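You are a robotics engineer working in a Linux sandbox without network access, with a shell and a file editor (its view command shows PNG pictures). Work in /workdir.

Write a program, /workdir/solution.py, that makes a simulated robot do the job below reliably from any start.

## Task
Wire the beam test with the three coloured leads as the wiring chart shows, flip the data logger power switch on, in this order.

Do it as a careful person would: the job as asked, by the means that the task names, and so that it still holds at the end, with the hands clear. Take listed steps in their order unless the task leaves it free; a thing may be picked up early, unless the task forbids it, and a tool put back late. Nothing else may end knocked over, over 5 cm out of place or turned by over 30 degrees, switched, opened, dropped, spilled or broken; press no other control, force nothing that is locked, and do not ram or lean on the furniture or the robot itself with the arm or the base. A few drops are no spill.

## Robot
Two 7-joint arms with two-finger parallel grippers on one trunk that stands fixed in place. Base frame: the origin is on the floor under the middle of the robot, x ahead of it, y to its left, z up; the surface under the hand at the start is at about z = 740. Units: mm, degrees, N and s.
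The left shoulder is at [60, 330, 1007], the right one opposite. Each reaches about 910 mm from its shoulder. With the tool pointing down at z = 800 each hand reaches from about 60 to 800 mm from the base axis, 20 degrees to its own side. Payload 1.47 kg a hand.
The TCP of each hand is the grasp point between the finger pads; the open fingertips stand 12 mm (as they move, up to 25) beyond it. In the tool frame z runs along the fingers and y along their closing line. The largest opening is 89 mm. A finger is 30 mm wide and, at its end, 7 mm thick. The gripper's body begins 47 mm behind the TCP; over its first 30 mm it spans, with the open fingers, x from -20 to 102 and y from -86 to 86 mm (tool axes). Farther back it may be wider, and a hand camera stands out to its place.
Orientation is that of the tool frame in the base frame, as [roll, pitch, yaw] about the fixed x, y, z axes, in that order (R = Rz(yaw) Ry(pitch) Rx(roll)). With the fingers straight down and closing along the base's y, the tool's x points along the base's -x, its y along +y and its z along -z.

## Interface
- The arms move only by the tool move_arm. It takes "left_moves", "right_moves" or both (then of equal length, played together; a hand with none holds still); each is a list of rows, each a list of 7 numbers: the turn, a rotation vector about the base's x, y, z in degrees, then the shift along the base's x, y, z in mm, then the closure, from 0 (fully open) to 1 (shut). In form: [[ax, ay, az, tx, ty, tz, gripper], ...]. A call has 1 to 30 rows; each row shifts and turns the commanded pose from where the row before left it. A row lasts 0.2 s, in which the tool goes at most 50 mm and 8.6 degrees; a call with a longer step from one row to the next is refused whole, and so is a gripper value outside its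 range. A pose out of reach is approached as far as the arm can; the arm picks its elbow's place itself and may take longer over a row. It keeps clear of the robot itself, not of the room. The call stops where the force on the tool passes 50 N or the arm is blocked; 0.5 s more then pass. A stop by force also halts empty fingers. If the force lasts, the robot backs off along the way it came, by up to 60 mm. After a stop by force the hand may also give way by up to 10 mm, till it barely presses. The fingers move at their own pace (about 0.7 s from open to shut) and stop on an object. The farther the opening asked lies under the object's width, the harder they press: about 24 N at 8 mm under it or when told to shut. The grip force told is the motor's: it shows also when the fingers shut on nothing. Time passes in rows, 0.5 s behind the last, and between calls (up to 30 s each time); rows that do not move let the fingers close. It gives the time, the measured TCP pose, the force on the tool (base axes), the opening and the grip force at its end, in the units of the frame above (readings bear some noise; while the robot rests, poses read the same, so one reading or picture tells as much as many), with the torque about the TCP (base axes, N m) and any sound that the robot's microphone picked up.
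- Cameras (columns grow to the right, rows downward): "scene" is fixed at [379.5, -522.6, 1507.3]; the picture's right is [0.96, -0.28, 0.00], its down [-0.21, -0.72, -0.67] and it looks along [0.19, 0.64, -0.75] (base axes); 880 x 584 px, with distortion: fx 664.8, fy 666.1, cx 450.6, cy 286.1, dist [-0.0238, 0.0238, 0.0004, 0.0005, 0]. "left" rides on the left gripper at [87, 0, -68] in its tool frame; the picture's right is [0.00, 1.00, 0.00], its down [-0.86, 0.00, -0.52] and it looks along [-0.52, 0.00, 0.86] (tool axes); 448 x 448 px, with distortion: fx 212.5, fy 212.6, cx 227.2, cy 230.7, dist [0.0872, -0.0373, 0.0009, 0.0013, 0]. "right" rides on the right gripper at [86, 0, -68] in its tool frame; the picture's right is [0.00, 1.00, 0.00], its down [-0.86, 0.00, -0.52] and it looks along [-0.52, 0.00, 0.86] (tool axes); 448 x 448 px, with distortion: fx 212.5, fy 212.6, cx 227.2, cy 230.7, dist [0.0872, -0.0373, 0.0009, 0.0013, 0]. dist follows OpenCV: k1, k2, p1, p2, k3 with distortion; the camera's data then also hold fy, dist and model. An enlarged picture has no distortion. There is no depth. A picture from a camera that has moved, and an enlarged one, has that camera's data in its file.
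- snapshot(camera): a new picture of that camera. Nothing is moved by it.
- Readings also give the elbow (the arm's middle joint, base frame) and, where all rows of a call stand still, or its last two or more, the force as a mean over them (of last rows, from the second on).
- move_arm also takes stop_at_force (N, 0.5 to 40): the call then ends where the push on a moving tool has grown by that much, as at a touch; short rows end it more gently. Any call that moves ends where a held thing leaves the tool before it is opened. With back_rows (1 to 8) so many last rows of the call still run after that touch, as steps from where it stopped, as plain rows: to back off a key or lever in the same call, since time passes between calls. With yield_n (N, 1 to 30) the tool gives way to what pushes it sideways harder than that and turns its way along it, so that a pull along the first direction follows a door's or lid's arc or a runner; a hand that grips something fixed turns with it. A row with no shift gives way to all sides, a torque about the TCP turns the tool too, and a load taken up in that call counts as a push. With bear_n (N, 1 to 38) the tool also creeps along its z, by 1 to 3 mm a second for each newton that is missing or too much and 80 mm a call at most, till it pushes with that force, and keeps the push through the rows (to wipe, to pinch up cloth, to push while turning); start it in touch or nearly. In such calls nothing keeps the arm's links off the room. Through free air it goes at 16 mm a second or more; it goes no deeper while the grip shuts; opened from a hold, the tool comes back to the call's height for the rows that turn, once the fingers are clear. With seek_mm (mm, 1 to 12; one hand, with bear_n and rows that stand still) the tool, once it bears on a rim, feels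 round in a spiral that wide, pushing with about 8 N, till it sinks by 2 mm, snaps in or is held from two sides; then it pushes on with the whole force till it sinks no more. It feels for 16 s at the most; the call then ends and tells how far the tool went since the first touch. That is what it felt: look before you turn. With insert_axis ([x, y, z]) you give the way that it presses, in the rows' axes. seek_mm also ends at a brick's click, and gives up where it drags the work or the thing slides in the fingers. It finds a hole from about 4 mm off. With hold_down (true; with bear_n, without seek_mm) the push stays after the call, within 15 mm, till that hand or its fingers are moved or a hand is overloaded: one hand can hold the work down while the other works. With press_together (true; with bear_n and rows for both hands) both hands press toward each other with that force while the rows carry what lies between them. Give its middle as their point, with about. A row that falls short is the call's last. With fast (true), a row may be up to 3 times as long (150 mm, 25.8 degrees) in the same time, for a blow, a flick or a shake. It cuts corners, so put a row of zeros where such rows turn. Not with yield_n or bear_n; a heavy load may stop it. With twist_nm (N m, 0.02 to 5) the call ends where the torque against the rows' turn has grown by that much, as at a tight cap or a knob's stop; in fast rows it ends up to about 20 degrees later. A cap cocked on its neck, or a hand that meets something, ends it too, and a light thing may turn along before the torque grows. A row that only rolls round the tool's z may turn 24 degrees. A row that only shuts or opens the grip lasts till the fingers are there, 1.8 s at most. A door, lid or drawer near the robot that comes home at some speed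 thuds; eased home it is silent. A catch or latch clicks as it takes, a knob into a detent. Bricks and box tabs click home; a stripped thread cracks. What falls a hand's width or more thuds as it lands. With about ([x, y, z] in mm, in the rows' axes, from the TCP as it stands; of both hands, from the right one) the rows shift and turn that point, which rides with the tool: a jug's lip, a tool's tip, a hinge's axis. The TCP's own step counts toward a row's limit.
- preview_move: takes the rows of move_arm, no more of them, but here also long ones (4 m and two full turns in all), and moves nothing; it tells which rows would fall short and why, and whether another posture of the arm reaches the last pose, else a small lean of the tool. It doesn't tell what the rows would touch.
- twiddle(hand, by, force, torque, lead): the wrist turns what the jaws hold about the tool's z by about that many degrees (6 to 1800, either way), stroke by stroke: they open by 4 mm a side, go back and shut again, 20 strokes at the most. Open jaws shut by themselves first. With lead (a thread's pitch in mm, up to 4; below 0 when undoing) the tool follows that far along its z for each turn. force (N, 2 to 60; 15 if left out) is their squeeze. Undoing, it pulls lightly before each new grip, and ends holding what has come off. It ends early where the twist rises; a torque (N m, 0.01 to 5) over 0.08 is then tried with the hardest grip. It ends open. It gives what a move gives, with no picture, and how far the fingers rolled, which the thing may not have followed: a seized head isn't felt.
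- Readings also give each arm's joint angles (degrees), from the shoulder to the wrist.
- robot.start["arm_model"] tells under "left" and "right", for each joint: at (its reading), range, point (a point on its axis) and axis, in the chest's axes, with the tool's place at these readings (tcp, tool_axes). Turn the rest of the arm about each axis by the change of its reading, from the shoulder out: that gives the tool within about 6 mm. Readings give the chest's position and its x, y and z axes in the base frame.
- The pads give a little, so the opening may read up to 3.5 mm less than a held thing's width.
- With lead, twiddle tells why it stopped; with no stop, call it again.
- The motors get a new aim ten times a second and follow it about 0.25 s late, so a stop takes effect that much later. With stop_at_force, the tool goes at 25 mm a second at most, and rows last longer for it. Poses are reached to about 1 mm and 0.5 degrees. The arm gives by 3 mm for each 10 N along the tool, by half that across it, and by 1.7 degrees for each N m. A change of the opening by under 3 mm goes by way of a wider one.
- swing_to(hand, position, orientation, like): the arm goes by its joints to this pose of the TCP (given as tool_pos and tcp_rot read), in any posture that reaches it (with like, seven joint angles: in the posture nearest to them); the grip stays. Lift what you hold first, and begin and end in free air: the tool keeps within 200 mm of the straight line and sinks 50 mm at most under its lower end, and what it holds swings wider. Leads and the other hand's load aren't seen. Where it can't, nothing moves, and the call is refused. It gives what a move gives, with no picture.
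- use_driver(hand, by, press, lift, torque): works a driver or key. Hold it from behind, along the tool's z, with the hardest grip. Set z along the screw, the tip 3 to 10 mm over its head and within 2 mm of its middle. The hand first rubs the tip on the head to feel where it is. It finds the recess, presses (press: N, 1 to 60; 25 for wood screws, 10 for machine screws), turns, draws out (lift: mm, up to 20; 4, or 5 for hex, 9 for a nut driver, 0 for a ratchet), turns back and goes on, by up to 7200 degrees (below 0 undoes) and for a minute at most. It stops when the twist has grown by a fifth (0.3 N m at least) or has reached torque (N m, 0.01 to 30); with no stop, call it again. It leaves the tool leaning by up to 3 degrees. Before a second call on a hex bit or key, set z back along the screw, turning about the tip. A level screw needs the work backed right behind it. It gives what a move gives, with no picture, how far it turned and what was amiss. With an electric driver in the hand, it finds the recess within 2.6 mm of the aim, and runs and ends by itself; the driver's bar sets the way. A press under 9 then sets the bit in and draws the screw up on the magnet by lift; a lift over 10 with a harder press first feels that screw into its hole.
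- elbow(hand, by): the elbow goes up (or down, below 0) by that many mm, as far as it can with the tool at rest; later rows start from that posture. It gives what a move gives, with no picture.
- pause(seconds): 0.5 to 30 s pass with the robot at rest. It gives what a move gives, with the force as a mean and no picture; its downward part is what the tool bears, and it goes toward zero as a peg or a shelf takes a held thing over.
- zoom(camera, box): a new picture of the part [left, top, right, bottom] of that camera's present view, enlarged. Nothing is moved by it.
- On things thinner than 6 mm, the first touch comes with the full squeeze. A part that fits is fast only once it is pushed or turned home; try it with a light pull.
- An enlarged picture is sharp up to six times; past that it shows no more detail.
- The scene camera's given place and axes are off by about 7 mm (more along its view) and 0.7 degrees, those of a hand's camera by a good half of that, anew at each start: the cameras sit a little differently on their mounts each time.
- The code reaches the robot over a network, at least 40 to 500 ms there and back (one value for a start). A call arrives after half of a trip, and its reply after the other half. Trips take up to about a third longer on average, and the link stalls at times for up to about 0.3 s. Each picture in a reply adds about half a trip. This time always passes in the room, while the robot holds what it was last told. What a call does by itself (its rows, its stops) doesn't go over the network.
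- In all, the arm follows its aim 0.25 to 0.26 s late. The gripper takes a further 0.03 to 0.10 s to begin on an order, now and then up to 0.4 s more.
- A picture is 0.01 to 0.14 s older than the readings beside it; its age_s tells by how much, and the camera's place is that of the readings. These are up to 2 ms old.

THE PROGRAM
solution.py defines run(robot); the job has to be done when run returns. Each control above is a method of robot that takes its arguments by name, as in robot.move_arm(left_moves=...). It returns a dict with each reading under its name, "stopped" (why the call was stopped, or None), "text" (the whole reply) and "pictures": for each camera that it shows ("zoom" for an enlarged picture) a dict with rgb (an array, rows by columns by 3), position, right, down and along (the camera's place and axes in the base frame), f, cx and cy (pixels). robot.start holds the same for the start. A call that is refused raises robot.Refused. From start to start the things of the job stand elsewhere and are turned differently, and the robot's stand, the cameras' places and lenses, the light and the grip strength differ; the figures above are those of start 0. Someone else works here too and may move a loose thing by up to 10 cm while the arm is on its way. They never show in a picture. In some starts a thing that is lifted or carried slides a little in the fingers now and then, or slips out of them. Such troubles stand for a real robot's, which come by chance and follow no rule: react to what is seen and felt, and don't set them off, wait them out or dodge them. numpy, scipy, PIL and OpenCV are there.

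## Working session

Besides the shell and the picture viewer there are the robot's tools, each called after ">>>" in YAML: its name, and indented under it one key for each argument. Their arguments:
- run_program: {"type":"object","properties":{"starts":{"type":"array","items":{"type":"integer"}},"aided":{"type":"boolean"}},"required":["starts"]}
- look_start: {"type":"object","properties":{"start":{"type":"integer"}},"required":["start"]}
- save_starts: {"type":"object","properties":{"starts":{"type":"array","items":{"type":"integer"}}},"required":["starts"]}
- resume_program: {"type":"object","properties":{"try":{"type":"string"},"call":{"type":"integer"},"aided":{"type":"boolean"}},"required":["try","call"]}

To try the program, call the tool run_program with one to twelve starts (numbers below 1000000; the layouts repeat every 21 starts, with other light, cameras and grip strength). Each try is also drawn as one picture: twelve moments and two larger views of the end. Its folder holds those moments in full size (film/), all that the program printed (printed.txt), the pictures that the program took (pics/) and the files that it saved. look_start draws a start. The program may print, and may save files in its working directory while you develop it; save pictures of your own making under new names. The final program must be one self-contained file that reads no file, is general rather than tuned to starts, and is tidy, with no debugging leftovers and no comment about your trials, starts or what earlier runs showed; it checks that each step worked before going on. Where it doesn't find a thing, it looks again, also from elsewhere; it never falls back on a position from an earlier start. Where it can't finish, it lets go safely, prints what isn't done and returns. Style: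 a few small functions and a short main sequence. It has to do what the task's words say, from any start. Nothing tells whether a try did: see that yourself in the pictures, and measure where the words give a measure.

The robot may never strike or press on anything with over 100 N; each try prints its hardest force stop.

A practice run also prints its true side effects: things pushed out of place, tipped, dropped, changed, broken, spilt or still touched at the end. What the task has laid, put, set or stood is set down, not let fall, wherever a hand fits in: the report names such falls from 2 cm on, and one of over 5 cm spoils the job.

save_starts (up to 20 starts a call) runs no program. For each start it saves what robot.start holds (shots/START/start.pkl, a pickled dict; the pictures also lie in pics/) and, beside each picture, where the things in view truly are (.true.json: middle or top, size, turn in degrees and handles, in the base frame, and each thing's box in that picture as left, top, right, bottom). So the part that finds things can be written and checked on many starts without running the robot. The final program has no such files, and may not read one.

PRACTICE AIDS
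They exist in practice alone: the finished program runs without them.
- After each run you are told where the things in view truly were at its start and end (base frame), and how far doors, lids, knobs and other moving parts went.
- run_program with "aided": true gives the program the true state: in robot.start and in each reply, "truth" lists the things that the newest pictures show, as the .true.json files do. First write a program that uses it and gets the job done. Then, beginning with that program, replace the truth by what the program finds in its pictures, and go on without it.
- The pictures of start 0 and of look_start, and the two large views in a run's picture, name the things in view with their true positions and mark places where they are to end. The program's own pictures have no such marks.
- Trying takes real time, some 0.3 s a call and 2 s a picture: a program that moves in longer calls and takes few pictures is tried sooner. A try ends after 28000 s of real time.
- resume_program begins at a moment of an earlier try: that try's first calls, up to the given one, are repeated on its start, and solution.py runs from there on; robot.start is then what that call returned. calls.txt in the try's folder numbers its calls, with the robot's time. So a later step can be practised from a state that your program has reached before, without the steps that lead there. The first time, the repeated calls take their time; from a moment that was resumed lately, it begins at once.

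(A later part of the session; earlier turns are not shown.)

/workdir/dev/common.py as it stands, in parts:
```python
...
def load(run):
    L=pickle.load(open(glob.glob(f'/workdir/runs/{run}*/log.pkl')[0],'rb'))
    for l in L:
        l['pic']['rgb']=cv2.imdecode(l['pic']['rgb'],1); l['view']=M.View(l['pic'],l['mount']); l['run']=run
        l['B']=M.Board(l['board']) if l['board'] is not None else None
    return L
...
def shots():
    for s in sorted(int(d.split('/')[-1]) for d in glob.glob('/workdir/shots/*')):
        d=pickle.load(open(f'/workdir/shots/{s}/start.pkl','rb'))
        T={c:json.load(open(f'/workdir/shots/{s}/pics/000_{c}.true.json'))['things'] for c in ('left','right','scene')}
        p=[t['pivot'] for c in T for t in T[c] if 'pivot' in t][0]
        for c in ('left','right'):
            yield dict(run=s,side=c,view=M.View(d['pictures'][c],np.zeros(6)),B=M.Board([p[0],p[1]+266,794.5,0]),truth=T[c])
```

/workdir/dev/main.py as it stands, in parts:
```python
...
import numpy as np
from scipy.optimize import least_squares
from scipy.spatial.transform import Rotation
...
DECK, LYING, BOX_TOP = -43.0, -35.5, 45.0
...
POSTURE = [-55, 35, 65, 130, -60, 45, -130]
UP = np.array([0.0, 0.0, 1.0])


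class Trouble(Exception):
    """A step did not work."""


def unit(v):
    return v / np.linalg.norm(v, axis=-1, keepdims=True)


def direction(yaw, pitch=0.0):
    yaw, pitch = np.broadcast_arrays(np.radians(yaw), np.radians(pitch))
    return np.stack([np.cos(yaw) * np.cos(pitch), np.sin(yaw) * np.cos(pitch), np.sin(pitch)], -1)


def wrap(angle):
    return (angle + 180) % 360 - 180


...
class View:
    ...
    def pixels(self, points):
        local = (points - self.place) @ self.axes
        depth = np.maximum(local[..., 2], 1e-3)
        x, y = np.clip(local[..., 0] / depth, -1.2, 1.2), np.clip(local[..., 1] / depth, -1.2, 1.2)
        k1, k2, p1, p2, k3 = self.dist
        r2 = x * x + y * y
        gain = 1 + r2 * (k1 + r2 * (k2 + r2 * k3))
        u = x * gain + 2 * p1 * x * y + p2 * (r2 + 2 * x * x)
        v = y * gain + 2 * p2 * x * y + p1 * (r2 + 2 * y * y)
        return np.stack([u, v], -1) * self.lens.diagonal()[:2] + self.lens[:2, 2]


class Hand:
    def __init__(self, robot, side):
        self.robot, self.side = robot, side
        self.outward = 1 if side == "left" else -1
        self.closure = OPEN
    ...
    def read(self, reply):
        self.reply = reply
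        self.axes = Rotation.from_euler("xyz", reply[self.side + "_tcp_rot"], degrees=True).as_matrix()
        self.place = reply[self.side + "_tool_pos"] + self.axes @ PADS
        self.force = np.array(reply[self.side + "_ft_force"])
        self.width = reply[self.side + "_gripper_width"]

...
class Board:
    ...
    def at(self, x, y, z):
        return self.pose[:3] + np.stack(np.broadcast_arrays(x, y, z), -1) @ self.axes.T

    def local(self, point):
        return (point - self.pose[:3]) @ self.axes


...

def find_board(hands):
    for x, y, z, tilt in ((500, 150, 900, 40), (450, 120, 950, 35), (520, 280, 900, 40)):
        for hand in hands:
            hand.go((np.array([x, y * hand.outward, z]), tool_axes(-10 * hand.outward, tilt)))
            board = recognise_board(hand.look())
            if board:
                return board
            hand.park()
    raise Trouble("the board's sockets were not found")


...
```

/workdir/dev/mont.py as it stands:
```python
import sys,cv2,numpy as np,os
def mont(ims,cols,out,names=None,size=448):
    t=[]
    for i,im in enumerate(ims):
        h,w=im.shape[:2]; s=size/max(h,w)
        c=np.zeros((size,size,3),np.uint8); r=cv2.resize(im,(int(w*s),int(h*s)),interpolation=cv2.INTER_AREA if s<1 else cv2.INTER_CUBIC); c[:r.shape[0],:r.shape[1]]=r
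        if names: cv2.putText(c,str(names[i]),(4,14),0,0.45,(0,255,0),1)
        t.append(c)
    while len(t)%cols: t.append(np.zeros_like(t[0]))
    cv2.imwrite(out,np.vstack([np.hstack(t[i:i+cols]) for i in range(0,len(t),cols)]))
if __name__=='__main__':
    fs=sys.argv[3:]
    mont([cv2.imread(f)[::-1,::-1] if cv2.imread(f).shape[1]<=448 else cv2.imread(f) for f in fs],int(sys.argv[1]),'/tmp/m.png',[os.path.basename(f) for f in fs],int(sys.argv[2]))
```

View /tmp/m.png

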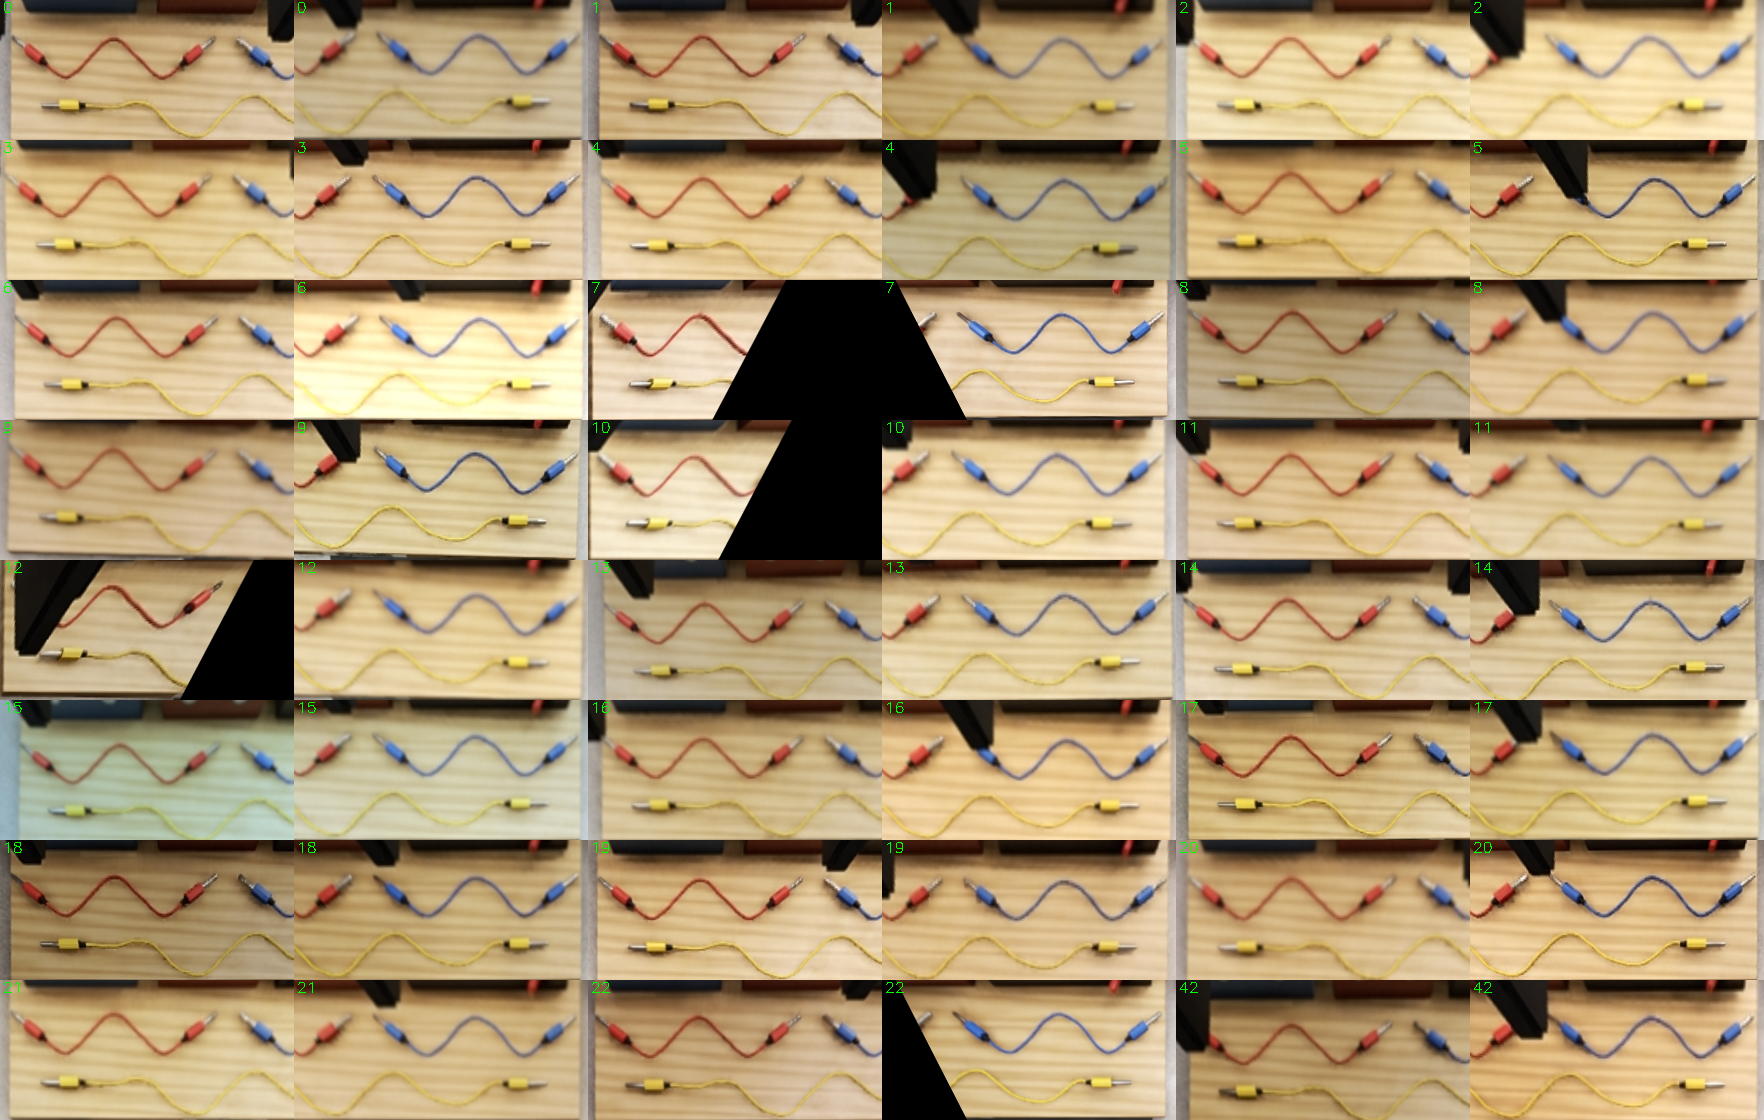

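```bash
cd /workdir/dev; python3 - <<'EOF'
s=open('main.py').read()
s=s.replace("from scipy.optimize","from scipy.ndimage import gaussian_filter1d\nfrom scipy.optimize")
s=s.replace('''UP = np.array([0.0, 0.0, 1.0])
''','''UP = np.array([0.0, 0.0, 1.0])
TINTS = {"red": (1, -1, 0), "blue": (-1, 0, 1), "yellow": (0, 1, -1)}
PLUG_PARTS = {"collar": (16, ((-24.3, 3.0), (-14.5, 4.5))),
              "body": (8, ((-14.5, 5.0), (-13.5, 7.6), (14.5, 7.6))),
              "pin": (16, ((14.5, 3.0), (42.7, 3.0), (44.5, 1.6)))}
''')
s=s.replace('''+ self.lens[:2, 2]

''','''+ self.lens[:2, 2]

    def sample(self, pixels):
        u, v = np.moveaxis(pixels.astype(np.float32), -1, 0)
        return cv2.remap(self.rgb.astype(np.float32), u.copy(), v.copy(), cv2.INTER_LINEAR)

''')
new='''def plug_points(pose, local):
    """Points given in the plug's own frame, for a pose (x, y, z, yaw, pitch) of its body's middle."""
    return pose[:3] + Rotation.from_euler("ZY", [pose[3], -pose[4]], degrees=True).apply(local)


def plug_outline(view, pose):
    """The visible outline of each part of a plug: points in its frame and outward normals in the picture."""
    hulls, outline = [], {}
    from_behind = (pose[:3] - view.place) @ direction(*pose[3:]) > 0
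    for part, (sides, profile) in list(PLUG_PARTS.items())[::1 if from_behind else -1]:
        angles = (np.arange(sides) + 0.5) * 2 * np.pi / sides
        corners = np.array([(x, r * np.cos(a), r * np.sin(a)) for x, r in profile for a in angles])
        flat = view.pixels(plug_points(pose, corners)).astype(np.float32)
        hull = cv2.convexHull(flat, returnPoints=False)[:, 0]
        loop = np.r_[hull, hull[0]]
        edges = np.diff(flat[loop], axis=0)
        way = np.r_[0, np.cumsum(np.linalg.norm(edges, axis=1))]
        stops = np.arange(0, way[-1], 0.8 * view.lens[0, 0] / np.linalg.norm(pose[:3] - view.place))
        points = np.array([np.interp(stops, way, c) for c in corners[loop].T]).T
        normals = unit(edges[np.searchsorted(way, stops, "right") - 1] @ [[0, -1], [1, 0]])
        shown = [all(cv2.pointPolygonTest(h, tuple(p), True) < -2 for h in hulls)
                 for p in view.pixels(plug_points(pose, points))]
        outline[part] = points[shown], normals[shown]
        hulls.append(flat[hull])
    return outline


def edge_evidence(view, colour, part, lines):
    """How much each spot on the lines across a part's outline looks like that outline."""
    slope = gaussian_filter1d(np.log(view.sample(lines) + 15), 2, axis=1, order=1)
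    if part == "body":
        edge = -slope @ TINTS[colour]
    elif part == "collar":
        edge = slope[..., np.argmax(TINTS[colour])]
    else:
        edge = np.linalg.norm(slope - 0.7 * slope.mean(axis=2, keepdims=True), axis=2)
    edge = np.maximum(edge, 0)
    return edge / (edge + 0.04)


def fit_plug(view, colour, guess, spread):
    """The plug pose near the guess that best explains the picture's edges, and how well (0 to 1).

    The spread is the guess's uncertainty: along, across, up (mm), yaw and pitch (degrees).
    """
    random = np.random.default_rng(0)
    basis = np.diag(spread).astype(float)
    basis[:3, :3] = Rotation.from_euler("z", guess[3], degrees=True).apply(basis[:3, :3])
    tenth = 0.1 * view.lens[0, 0] / np.linalg.norm(guess[:3] - view.place)
    offsets = np.arange(-150, 151)
    change = np.zeros(5)
    for scatter, blurs in ((1.0, (10, 8, 6, 4)), (0.4, (5, 4, 3, 2)), (0.2, (2, 1, 1, 1, 1))):
        pose = guess + change @ basis
        evidence, rates = [], []
        for part, (points, normals) in plug_outline(view, pose).items():
            if len(points):
                flat = view.pixels(plug_points(pose, points))
                lines = flat[:, None] + tenth * offsets[:, None] * normals[:, None]
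                evidence.append(edge_evidence(view, colour, part, lines))
                moved = np.array([view.pixels(plug_points(pose + 0.01 * b, points)) for b in basis])
                rates.append(((moved - flat) * normals).sum(axis=2) / (0.01 * tenth))
        evidence, rates = np.vstack(evidence), np.hstack(rates)
        trials = scatter * random.normal(size=(4000, 5))
        for blur in blurs:
            spots = np.clip(np.rint(trials @ rates).astype(int) - offsets[0], 0, len(offsets) - 1)
            match = gaussian_filter1d(evidence, blur, axis=1)[np.arange(len(evidence)), spots].mean(axis=1)
            order = np.argsort(0.002 * ((change + trials) ** 2).sum(axis=1) - match)
            best, quality = trials[order[:60]], match[order[0]]
            trials = np.vstack([best, best.repeat(25, axis=0)
                                + random.multivariate_normal(np.zeros(5), 0.5 * np.cov(best.T), 1500)])
        change += best[0]
    return guess + change @ basis, quality


def stencil(yaw, *boxes):
    """An averaging kernel over rectangles (back, front, right, left) in the frame of a plug."""
    x, y = np.mgrid[-40:41, -40:41]
    cos, sin, _ = direction(yaw)
    along, across = x * cos + y * sin, y * cos - x * sin
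    inside = sum((a <= along) & (along <= b) & (c <= across) & (across <= d) for a, b, c, d in boxes)
    return (inside / inside.sum()).astype(np.float32)


def lying_plugs(view, board, colour):
    """Rough poses of the plugs of one colour that lie before the panel, the clearest first."""
    x, y = np.mgrid[-300:0, -430:430]
    top = view.sample(view.pixels(board.at(x, y, LYING)))
    wood = np.median(top[(abs(x + 110) < 75) & (abs(y) < 320) & (top.max(axis=2) > 40)], axis=0)
    r, g, b = np.moveaxis(np.log((top + 15) / (wood + 15)), -1, 0)
    tint = {"red": (r - g) / 0.6, "blue": (b - r - 0.5) / 0.7, "yellow": np.minimum(g - b, 3 * g - 2 * r - b) / 0.3}[colour]
    dark = np.clip(-np.maximum(np.maximum(r, g), b), 0, 1)
    tint = np.clip(tint, 0, 1) * np.clip(3 - 3 * dark, 0, 1)
    yaws = np.arange(-180, 180, 10)
    scores = []
    for yaw in yaws:
        body = stencil(yaw, (-14, 14, -6, 6)) - stencil(yaw, (-12, 12, 11, 15), (-12, 12, -15, -11), (21, 28, -6, 6))
        collar = stencil(yaw, (-24, -18, -2.5, 2.5)) - stencil(yaw, (-10, 10, -4, 4))
        lead = stencil(yaw, (-38, -28, -4, 4)) - stencil(yaw, (28, 38, -4, 4))
        scores.append(cv2.filter2D(tint, -1, body) * (1 + cv2.filter2D(dark, -1, collar) + cv2.filter2D(tint, -1, lead)))
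    score, turn = np.max(scores, axis=0), np.argmax(scores, axis=0)
    plugs = []
    while score.max() > 0.3 and len(plugs) < 3:
        peak = np.unravel_index(score.argmax(), score.shape)
        plugs.append(np.r_[board.at(x[peak], y[peak], LYING), board.yaw + yaws[turn[peak]], score.max()])
        score[np.hypot(x - x[peak], y - y[peak]) < 30] = 0
    return plugs


def find_board('''
s=s.replace("def find_board(",new)
open('main.py','w').write(s)
EOF
cat > t5.py <<'EOF'
from common import *
L=list(shots()) if 'shots' in sys.argv else []
for r in sys.argv[1:]:
    if r!='shots': L+=[l for l in load(r) if l['tag'].startswith('look<survey')]
good={c:[] for c in M.TINTS}; t=time.time()
for l in L:
    P=plugs(l['truth'])
    for c in M.TINTS:
        F=M.lying_plugs(l['view'],l['B'],c); T=[p for k,p in P if k==c and p[2]<780]
        for f in F:
            d=[np.linalg.norm(f[:2]-p[:2]) for p in T]
            if not d or min(d)>15: print('false',l['run'],l.get('n'),l['side'],c,l['B'].local(f[:3]),f[3],f[4].round(2)); continue
            p=T[np.argmin(d)]; good[c].append([min(d),abs(M.wrap(f[3]-p[3])),f[4]])
            if abs(M.wrap(f[3]-p[3]))>20: print('yaw',l['run'],l.get('n'),l['side'],c,f,p)
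        for p in T:
            if not any(np.linalg.norm(f[:2]-p[:2])<15 for f in F) and (abs(l['view'].pixels(p[:3])-224)<150).all(): print('missed',l['run'],l.get('n'),l['side'],c,l['B'].local(p[:3]),l['view'].pixels(p[:3]))
np.set_printoptions(precision=2)
for c in good: print(c,len(good[c]),np.percentile(good[c],[0,5,50,95,100],axis=0).T)
print((time.time()-t)/len(L)/3)
EOF
cat > t6.py <<'EOF'
from common import *
rng=np.random.default_rng(1); ims=[]; names=[]; E={}
for r in sys.argv[1:]:
  for l in load(r):
    if not l['tag'].startswith('zoom') or 'chart' in l['tag'] or 'switch' in l['tag']: continue
    if not plugs(l['truth']): continue
    c,p=min(plugs(l['truth']),key=lambda q:np.linalg.norm(q[1][:3]-l['place'])); v=l['view']
    d=np.linalg.norm(p[:3]-l['place'])
    if d>90: continue
    kind='held' if d<20 else 'lying' if p[2]<780 else 'in'
    spread={'held':[3,1,2,2,5],'lying':[5,4,1,10,1],'in':[5,1,.3,1,1]}[kind]
    out=[]
    for k in range(3):
        e=rng.normal(size=5)*spread*0.7; e[:3]=M.Rotation.from_euler('z',p[3],degrees=True).apply(e[:3])
        f,q=M.fit_plug(v,c,p+e,spread); out.append(np.r_[f-p,M.plug_points(f,[44.5,0,0])-M.plug_points(p,[44.5,0,0]),q*100])
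    out=np.array(out); E.setdefault(kind,[]).extend(out)
    bad=abs(out[:,5:8]).max()>2.2 or out[:,8].min()<45
    if bad or len(sys.argv)<3:
        print(r,l['n'],kind,c,out.mean(0),np.ptp(out,axis=0)[5:8])
        im=cv2.resize(v.rgb[...,::-1],None,fx=2,fy=2)
        for pts,n in M.plug_outline(v,f).values():
            for u in v.pixels(M.plug_points(f,pts)): cv2.circle(im,tuple(int(round(2*a+.5)) for a in u),2,(0,255,0),-1)
        ims.append(im[::-1,::-1]); names.append(f"{r} {l['n']}")
for k in E: print(k,len(E[k]),'mean',np.mean(E[k],0),'sd',np.std(E[k],0),'minq',np.min(E[k],0)[-1].round())
if ims: mont(ims[:18],6,'/tmp/m.png',names,300)
EOF
python3 t5.py shots 010; time python3 t6.py 010
```

```text
false 0 None left red [-99.   82.  -35.5] 130.0 0.97
false 0 None left yellow [-147.   197.   -35.5] -80.0 1.21
false 0 None right red [-89.  251.  -35.5] -130.0 0.78
false 0 None right yellow [-143.  -202.   -35.5] 100.0 1.34
false 1 None left red [-96.  258.  -35.5] -130.0 1.08
false 1 None left yellow [-145.   194.   -35.5] -80.0 1.24
false 1 None right red [  -4.  -256.   -35.5] -170.0 0.87
false 1 None right red [-98.   81.  -35.5] 130.0 0.74
false 1 None right yellow [-146.   198.   -35.5] -70.0 1.04
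false 1 None right yellow [-177.    81.   -35.5] -140.0 0.93
false 2 None left red [-96.  261.  -35.5] -130.0 0.72
false 2 None left yellow [-146.   197.   -35.5] -80.0 1.0
false 2 None right red [-92.  270.  -35.5] -130.0 0.84
false 2 None right red [-74.   66.  -35.5] -160.0 0.71
missed 2 None right red [-68.5  51.3 -35.5] [341.4 270.1]
false 2 None right yellow [-147.   206.   -35.5] -80.0 1.3
false 3 None left red [-96.   88.  -35.5] 130.0 0.79
false 3 None left yellow [-145.   203.   -35.5] -80.0 1.29
false 3 None right red [-99.   79.  -35.5] 130.0 1.13
false 3 None right red [-91.  212.  -35.5] 140.0 0.67
false 3 None right yellow [-148.  -200.   -35.5] 100.0 1.38
false 3 None right yellow [-138.   -68.   -35.5] 50.0 0.89
false 4 None left red [-98.   80.  -35.5] 130.0 0.92
false 4 None left yellow [-146.   196.   -35.5] -80.0 1.39
false 4 None right red [-95.  267.  -35.5] -140.0 0.95
false 4 None right red [-101.    83.   -35.5] 130.0 0.73
yaw 4 None right red [628.  356.  759.   30.    0.7] [621.5 354.7 759.   52.    0. ]
missed 4 None right red [-69.5  51.3 -35.5] [338.2 271.4]
false 4 None right yellow [-153.  -199.   -35.5] 100.0 1.29
false 5 None left red [-90.  258.  -35.5] -130.0 0.72
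false 5 None left yellow [-140.   195.   -35.5] -80.0 1.13
false 5 None right red [-98.   70.  -35.5] 130.0 1.33
false 5 None right red [-78.  191.  -35.5] 130.0 0.84
missed 5 None right blue [-69.5 -51.3 -35.5] [316.1 269.3]
false 5 None right yellow [-148.  -201.   -35.5] 100.0 1.34
false 5 None right yellow [-133.   -51.   -35.5] -60.0 0.91
false 6 None left red [-97.   78.  -35.5] 130.0 0.94
false 6 None left yellow [-145.   193.   -35.5] -80.0 1.29
false 6 None right red [  -3.  -262.   -35.5] -170.0 0.96
false 6 None right red [-97.   67.  -35.5] 130.0 0.92
false 6 None right yellow [-148.  -202.   -35.5] 100.0 1.18
false 6 None right yellow [-166.  -178.   -35.5] 130.0 0.77
false 7 None left red [-96.  258.  -35.5] -130.0 1.26
false 7 None left red [-90.  117.  -35.5] -130.0 0.84
false 7 None left yellow [-149.   191.   -35.5] -100.0 1.19
false 7 None left yellow [-140.   142.   -35.5] 80.0 0.75
false 7 None right red [  -7.  -252.   -35.5] -160.0 0.6
false 7 None right yellow [-145.  -193.   -35.5] 100.0 1.44
false 7 None right yellow [-140.   -15.   -35.5] -40.0 0.96
false 8 None left red [-89.  258.  -35.5] -130.0 0.96
false 8 None left yellow [-140.   194.   -35.5] -80.0 1.41
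false 8 None right red [-91.   80.  -35.5] 130.0 0.88
false 8 None right red [-51.  144.  -35.5] -110.0 0.38
yaw 8 None right blue [ 641.   -33.   759.  -130.     1.4] [630.5 -36.3 759.   52.    0. ]
false 8 None right yellow [-142.  -200.   -35.5] 100.0 1.24
false 8 None right yellow [-137.   -76.   -35.5] -110.0 0.73
false 9 None left red [-88.   81.  -35.5] 130.0 0.79
false 9 None left yellow [-134.   200.   -35.5] -80.0 1.15
false 9 None right red [-83.   78.  -35.5] 130.0 1.21
false 9 None right red [-77.  221.  -35.5] 130.0 0.83
false 9 None right yellow [-142.  -194.   -35.5] 100.0 1.34
false 9 None right yellow [-125.   -30.   -35.5] -50.0 1.04
false 10 None left red [-95.  263.  -35.5] -130.0 0.89
false 10 None left red [-99.  107.  -35.5] 100.0 0.44
false 10 None left yellow [-148.   197.   -35.5] -100.0 0.86
false 10 None left yellow [-143.   132.   -35.5] 60.0 0.77
false 10 None right red [-93.   96.  -35.5] 130.0 0.93
false 10 None right red [-89.  240.  -35.5] -70.0 0.51
false 10 None right blue [-64.  -37.  -35.5] 50.0 1.23
missed 10 None right blue [-69.5 -51.3 -35.5] [300.8 269. ]
false 10 None right yellow [-146.  -189.   -35.5] 100.0 1.34
false 10 None right yellow [-147.   214.   -35.5] -110.0 0.9
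false 11 None left red [-94.   78.  -35.5] 130.0 0.97
false 11 None left yellow [-143.   197.   -35.5] -80.0 1.33
false 11 None right red [  -5.  -255.   -35.5] -170.0 0.76
false 11 None right red [-97.   80.  -35.5] 130.0 0.72
false 11 None right yellow [-148.  -196.   -35.5] 100.0 1.1
false 11 None right yellow [-168.  -169.   -35.5] 130.0 0.68
false 12 None left red [-49.   41.  -35.5] -50.0 1.93
false 12 None left red [-77.   73.  -35.5] 140.0 0.96
false 12 None left red [-81.  111.  -35.5] -130.0 0.91
missed 12 None left red [-60.6 288.8 -35.5] [133.2 301.7]
false 12 None left yellow [-136.   194.   -35.5] -110.0 1.19
false 12 None left yellow [-139.   110.   -35.5] 40.0 1.05
false 12 None right red [-89.   79.  -35.5] 130.0 0.68
false 12 None right red [  -8.  -258.   -35.5] -170.0 0.52
false 12 None right yellow [-145.  -196.   -35.5] 100.0 1.06
false 12 None right yellow [-130.   -66.   -35.5] 50.0 0.69
false 13 None left red [ -11.  -269.   -35.5] 150.0 1.05
false 13 None left yellow [-154.   192.   -35.5] -80.0 1.08
false 13 None right red [-99.   78.  -35.5] 130.0 0.93
false 13 None right yellow [-145.  -202.   -35.5] 100.0 1.38
false 14 None left red [-101.    83.   -35.5] 130.0 0.95
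false 14 None left yellow [-149.  -198.   -35.5] 90.0 1.44
false 14 None right red [-107.    78.   -35.5] 130.0 1.13
false 14 None right red [  -3.  -259.   -35.5] 170.0 0.91
false 14 None right yellow [-153.  -198.   -35.5] 100.0 1.59
false 14 None right yellow [-157.   191.   -35.5] -80.0 1.0
false 15 None left red [  -8.  -287.   -35.5] 160.0 1.47
false 15 None left yellow [-154.   188.   -35.5] -80.0 1.33
false 15 None right red [-95.   80.  -35.5] 130.0 0.82
false 15 None right red [  -8.  -262.   -35.5] 170.0 0.68
false 15 None right yellow [-145.  -200.   -35.5] 90.0 1.33
false 15 None right yellow [-144.   197.   -35.5] -80.0 1.27
false 16 None left red [-98.   81.  -35.5] 130.0 0.8
false 16 None left yellow [-146.   193.   -35.5] -80.0 1.11
false 16 None right red [-100.    71.   -35.5] 130.0 0.98
false 16 None right red [  -3.  -264.   -35.5] -170.0 0.76
yaw 16 None right blue [ 628.   -42.   759.  -130.     1.5] [630.5 -36.3 759.   52.    0. ]
false 16 None right yellow [-151.  -202.   -35.5] 100.0 1.31
false 16 None right yellow [-152.   165.   -35.5] -100.0 0.85
false 17 None left red [-95.   81.  -35.5] 130.0 1.16
false 17 None left yellow [-144.   195.   -35.5] -80.0 1.36
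false 17 None right red [-94.   77.  -35.5] 130.0 1.05
false 17 None right red [-92.  257.  -35.5] -140.0 0.77
false 17 None right yellow [-144.   194.   -35.5] -80.0 1.42
false 18 None left red [-96.   79.  -35.5] 130.0 1.17
false 18 None left blue [ -96.  -261.   -35.5] 130.0 0.34
false 18 None left yellow [-145.   196.   -35.5] -80.0 1.43
false 18 None right red [-98.   77.  -35.5] 130.0 1.18
false 18 None right red [-61.  137.  -35.5] -110.0 0.56
false 18 None right yellow [-147.  -198.   -35.5] 100.0 1.41
false 18 None right yellow [-183.    15.   -35.5] 140.0 1.12
false 19 None left red [-100.   261.   -35.5] -130.0 1.08
false 19 None left yellow [-149.   197.   -35.5] -80.0 1.28
false 19 None right red [-101.    74.   -35.5] 130.0 0.93
false 19 None right yellow [-152.  -199.   -35.5] 100.0 1.06
false 20 None left red [-99.  258.  -35.5] -130.0 0.84
false 20 None left blue [ -70.  -304.   -35.5] -50.0 1.03
false 20 None left yellow [-149.   194.   -35.5] -80.0 1.08
false 20 None right red [-97.   79.  -35.5] 130.0 1.28
false 20 None right red [-76.  202.  -35.5] 130.0 1.01
false 20 None right yellow [-147.  -199.   -35.5] 100.0 1.42
false 20 None right yellow [-169.  -169.   -35.5] 130.0 0.94
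false 21 None left red [-93.   80.  -35.5] 130.0 0.9
false 21 None left yellow [-142.   196.   -35.5] -80.0 1.24
false 21 None right red [-96.   78.  -35.5] 130.0 0.9
false 21 None right red [  -6.  -257.   -35.5] -170.0 0.68
false 21 None right yellow [-147.  -196.   -35.5] 100.0 1.28
false 21 None right yellow [-168.  -168.   -35.5] 130.0 0.74
false 22 None left red [-97.  264.  -35.5] -130.0 0.99
false 22 None left yellow [-145.   202.   -35.5] -80.0 1.34
false 22 None right red [  -8.  -248.   -35.5] -170.0 0.54
false 22 None right yellow [-145.  -188.   -35.5] 100.0 1.39
false 22 None right yellow [-136.   -13.   -35.5] -40.0 1.1
false 42 None left red [  -8.  -277.   -35.5] 160.0 1.17
false 42 None left yellow [-155.   195.   -35.5] -80.0 1.26
false 42 None right red [-98.   80.  -35.5] 130.0 1.11
false 42 None right yellow [-147.   197.   -35.5] -80.0 1.46
false 010 36 left red [-95.   80.  -35.5] 139.85673341862886 1.24
false 010 36 left blue [-95.  -84.  -35.5] -130.14326658137114 0.56
false 010 36 left yellow [-145.   200.   -35.5] -80.14326658137115 1.23
false 010 36 left yellow [-142.   129.   -35.5] -80.14326658137115 0.92
false 010 67 left red [-109.   249.   -35.5] -140.03879360982233 1.24
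false 010 67 left red [-23.   50.  -35.5] 169.96120639017767 1.2
false 010 67 left blue [-92.  -81.  -35.5] -120.03879360982232 0.41
false 010 67 left yellow [-143.   199.   -35.5] -80.03879360982232 1.29
false 010 67 left yellow [-146.   116.   -35.5] -100.03879360982232 0.94
false 010 97 left red [-32.  178.  -35.5] 119.94860844344211 1.34
false 010 97 left red [-18.  213.  -35.5] -180.0513915565579 1.18
false 010 97 left red [-22.   86.  -35.5] 169.9486084434421 1.15
false 010 97 left blue [ -91.  -264.   -35.5] 139.9486084434421 0.63
false 010 97 left yellow [-139.   -69.   -35.5] -110.05139155655789 0.96
false 010 97 left yellow [-145.  -197.   -35.5] 99.94860844344211 0.93
false 010 97 left yellow [-139.   -19.   -35.5] 109.94860844344211 0.89
false 010 127 right red [-16.  111.  -35.5] -170.0423040210049 1.61
false 010 127 right red [-13.  147.  -35.5] 99.9576959789951 1.45
false 010 127 right red [-44.  122.  -35.5] 159.9576959789951 0.38
false 010 127 right blue [-10.   22.  -35.5] -150.0423040210049 0.59
false 010 127 right blue [-123.  -187.   -35.5] 129.9576959789951 0.51
false 010 127 right yellow [-146.  -197.   -35.5] 99.9576959789951 1.32
false 010 127 right yellow [-139.   -22.   -35.5] 109.9576959789951 0.98
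false 010 157 left red [-33.   79.  -35.5] -120.05901551672531 1.22
false 010 157 left red [-22.   47.  -35.5] 169.9409844832747 1.15
false 010 157 left red [-19.  174.  -35.5] -180.0590155167253 1.11
false 010 157 left blue [  -1.  -115.   -35.5] -100.05901551672531 1.46
false 010 157 left blue [-21.  -76.  -35.5] -180.0590155167253 0.91
false 010 157 left blue [-23.  -43.  -35.5] -180.0590155167253 0.67
false 010 157 left yellow [-144.   199.   -35.5] -80.05901551672531 1.32
false 010 157 left yellow [-141.   138.   -35.5] 69.94098448327469 0.92
false 010 187 right red [-27.  185.  -35.5] 109.92745623378987 1.42
false 010 187 right red [ -4.   97.  -35.5] -160.07254376621015 1.23
false 010 187 right red [-15.  157.  -35.5] -60.07254376621014 1.05
false 010 187 right blue [ -1.  -97.  -35.5] -90.07254376621013 1.34
false 010 187 right blue [  -8.  -167.   -35.5] 169.92745623378985 0.77
false 010 187 right blue [ -21.  -122.   -35.5] -150.07254376621015 0.58
false 010 187 right yellow [-150.  -119.   -35.5] 99.92745623378987 1.33
false 010 187 right yellow [-143.    33.   -35.5] -80.07254376621013 0.89
false 010 216 right red [ -3.  119.  -35.5] 9.821191750030394 1.22
false 010 216 right blue [  -4.  -146.   -35.5] -160.17880824996962 0.77
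false 010 216 right blue [ -8.  -96.  -35.5] -160.17880824996962 0.73
false 010 216 right blue [-20.   31.  -35.5] -180.17880824996962 0.69
false 010 216 right yellow [-15.  -82.  -35.5] 169.82119175003038 1.24
false 010 216 right yellow [-96.   35.  -35.5] -70.1788082499696 1.18
false 010 216 right yellow [-83.  -82.  -35.5] 169.82119175003038 1.13
red 73 [[ 0.54  1.23  4.89 12.45 14.36]
 [ 0.    1.    2.   12.   22.  ]
 [ 0.66  1.46  1.98  2.34  2.47]]
blue 92 [[  0.25   1.37   5.35  11.05  14.  ]
 [  0.     1.     2.     9.23 178.  ]
 [  0.46   0.81   1.31   1.88   2.11]]
yellow 81 [[ 0.5   1.12  4.27 11.01 14.4 ]
 [ 0.    0.    0.    1.   10.  ]
 [ 1.73  1.95  2.29  2.62  2.77]]
0.9602630571885542
010 40 lying red [ 1.2 -0.4 -0.8  0.4 -0.1  1.4 -0.2 -0.9 63.8] [0.3 0.4 0.4]
010 46 held red [ 2.8  0.5 -1.1  0.2  0.2  2.8  0.7 -0.9 53.2] [0.6 0.1 0.4]
010 48 held red [ 2.4  0.8 -0.8  0.4  0.3  2.4  1.1 -0.5 49.6] [0.6 0.1 0.3]
010 63 in red [ 0.4  1.1  0.1 -0.3 -1.9  0.4  0.9 -1.4 58.7] [0.2 0.1 0.1]
010 70 lying red [ 0.8  2.3 -1.4 -0.5 -0.4  1.1  2.  -1.7 61.2] [0.1 0.3 0.1]
010 76 held red [ 3.1  1.4 -1.   0.5  0.6  3.1  1.8 -0.6 52.2] [0.3 0.2 0.3]
010 78 held red [ 3.4  0.3 -1.3  0.6  0.5  3.4  0.8 -0.9 53.3] [0.1 0.  0.2]
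010 93 in red [ 0.7  0.8 -0.2  0.  -1.7  0.7  0.8 -1.5 62.2] [0.4 0.1 0.2]
010 100 lying blue [ 0.5  2.3 -1.5  0.1 -0.1  0.4  2.4 -1.6 63.2] [1.  0.9 1. ]
010 106 held blue [ 4.   0.5 -1.3  1.   1.2  4.   1.3 -0.4 62.3] [0.3 0.1 0.1]
010 108 held blue [ 3.8  0.6 -1.7  0.9  1.3  3.8  1.3 -0.7 58.5] [0.3 0.1 0.1]
010 123 in blue [ 1.2  1.  -0.1  0.7 -1.2  1.2  1.5 -1.1 66.3] [0.3 0.  0.3]
010 130 lying blue [ 1.7 -1.6 -1.3 -0.1 -0.6  1.6 -1.7 -1.8 62.8] [0.9 1.3 1.2]
010 136 held blue [ 5.  -0.6 -1.9  0.2  1.3  5.  -0.4 -0.9 56.4] [0.9 0.1 0.5]
010 138 held blue [ 5.   0.1 -2.   0.3  1.   5.   0.3 -1.2 55.7] [0.7 0.1 0.3]
010 153 in blue [ 1.1  0.2 -0.  -0.1 -2.1  1.   0.1 -1.7 57.6] [0.6 0.3 0.4]
010 160 lying yellow [-0.7  2.  -0.7 -0.  -0.3 -0.6  2.  -1.  59.4] [0.1 0.6 0.5]
010 166 held yellow [ 2.2  0.7 -1.   1.9  0.3  2.2  2.2 -0.8 49.5] [0.4 0.  0.2]
010 168 held yellow [ 2.3  0.7 -1.1  2.   0.5  2.3  2.3 -0.7 52.7] [0.5 0.  0.2]
010 183 in yellow [ 0.9  1.1  0.3  0.1 -0.8  0.9  1.2 -0.3 58.7] [0.2 0.4 0.1]
010 190 lying yellow [ 0.7 -2.4 -1.5  0.2 -0.4  0.9 -2.4 -1.8 58. ] [0.1 0.6 0.7]
010 196 held yellow [ 3.8 -0.6 -1.5  0.1  0.1  3.8 -0.5 -1.4 52.2] [1.  0.1 0.5]
010 198 held yellow [ 3.6 -0.2 -0.7  0.4  0.7  3.6  0.1 -0.1 49. ] [0.4 0.  0.1]
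010 213 in yellow [ 1.2  0.2 -0.1 -0.1 -1.9  1.2  0.1 -1.6 52. ] [0.4 1.8 0.4]
lying 18 mean [ 0.7  0.4 -1.2  0.  -0.3  0.8  0.4 -1.5 61.4] sd [0.8 2.  0.6 0.3 0.3 0.8 1.9 0.5 2.2] minq 58.0
held 36 mean [ 3.5  0.4 -1.3  0.7  0.7  3.5  0.9 -0.8 53.7] sd [1.  0.6 0.4 0.6 0.4 1.  0.9 0.4 3.8] minq 49.0
in 18 mean [ 0.9  0.7 -0.   0.1 -1.6  0.9  0.8 -1.2 59.3] sd [0.3 0.4 0.2 0.5 0.5 0.3 0.6 0.5 4.4] minq 52.0
real	0m5.091s
user	0m9.308s
sys	0m0.238s
```

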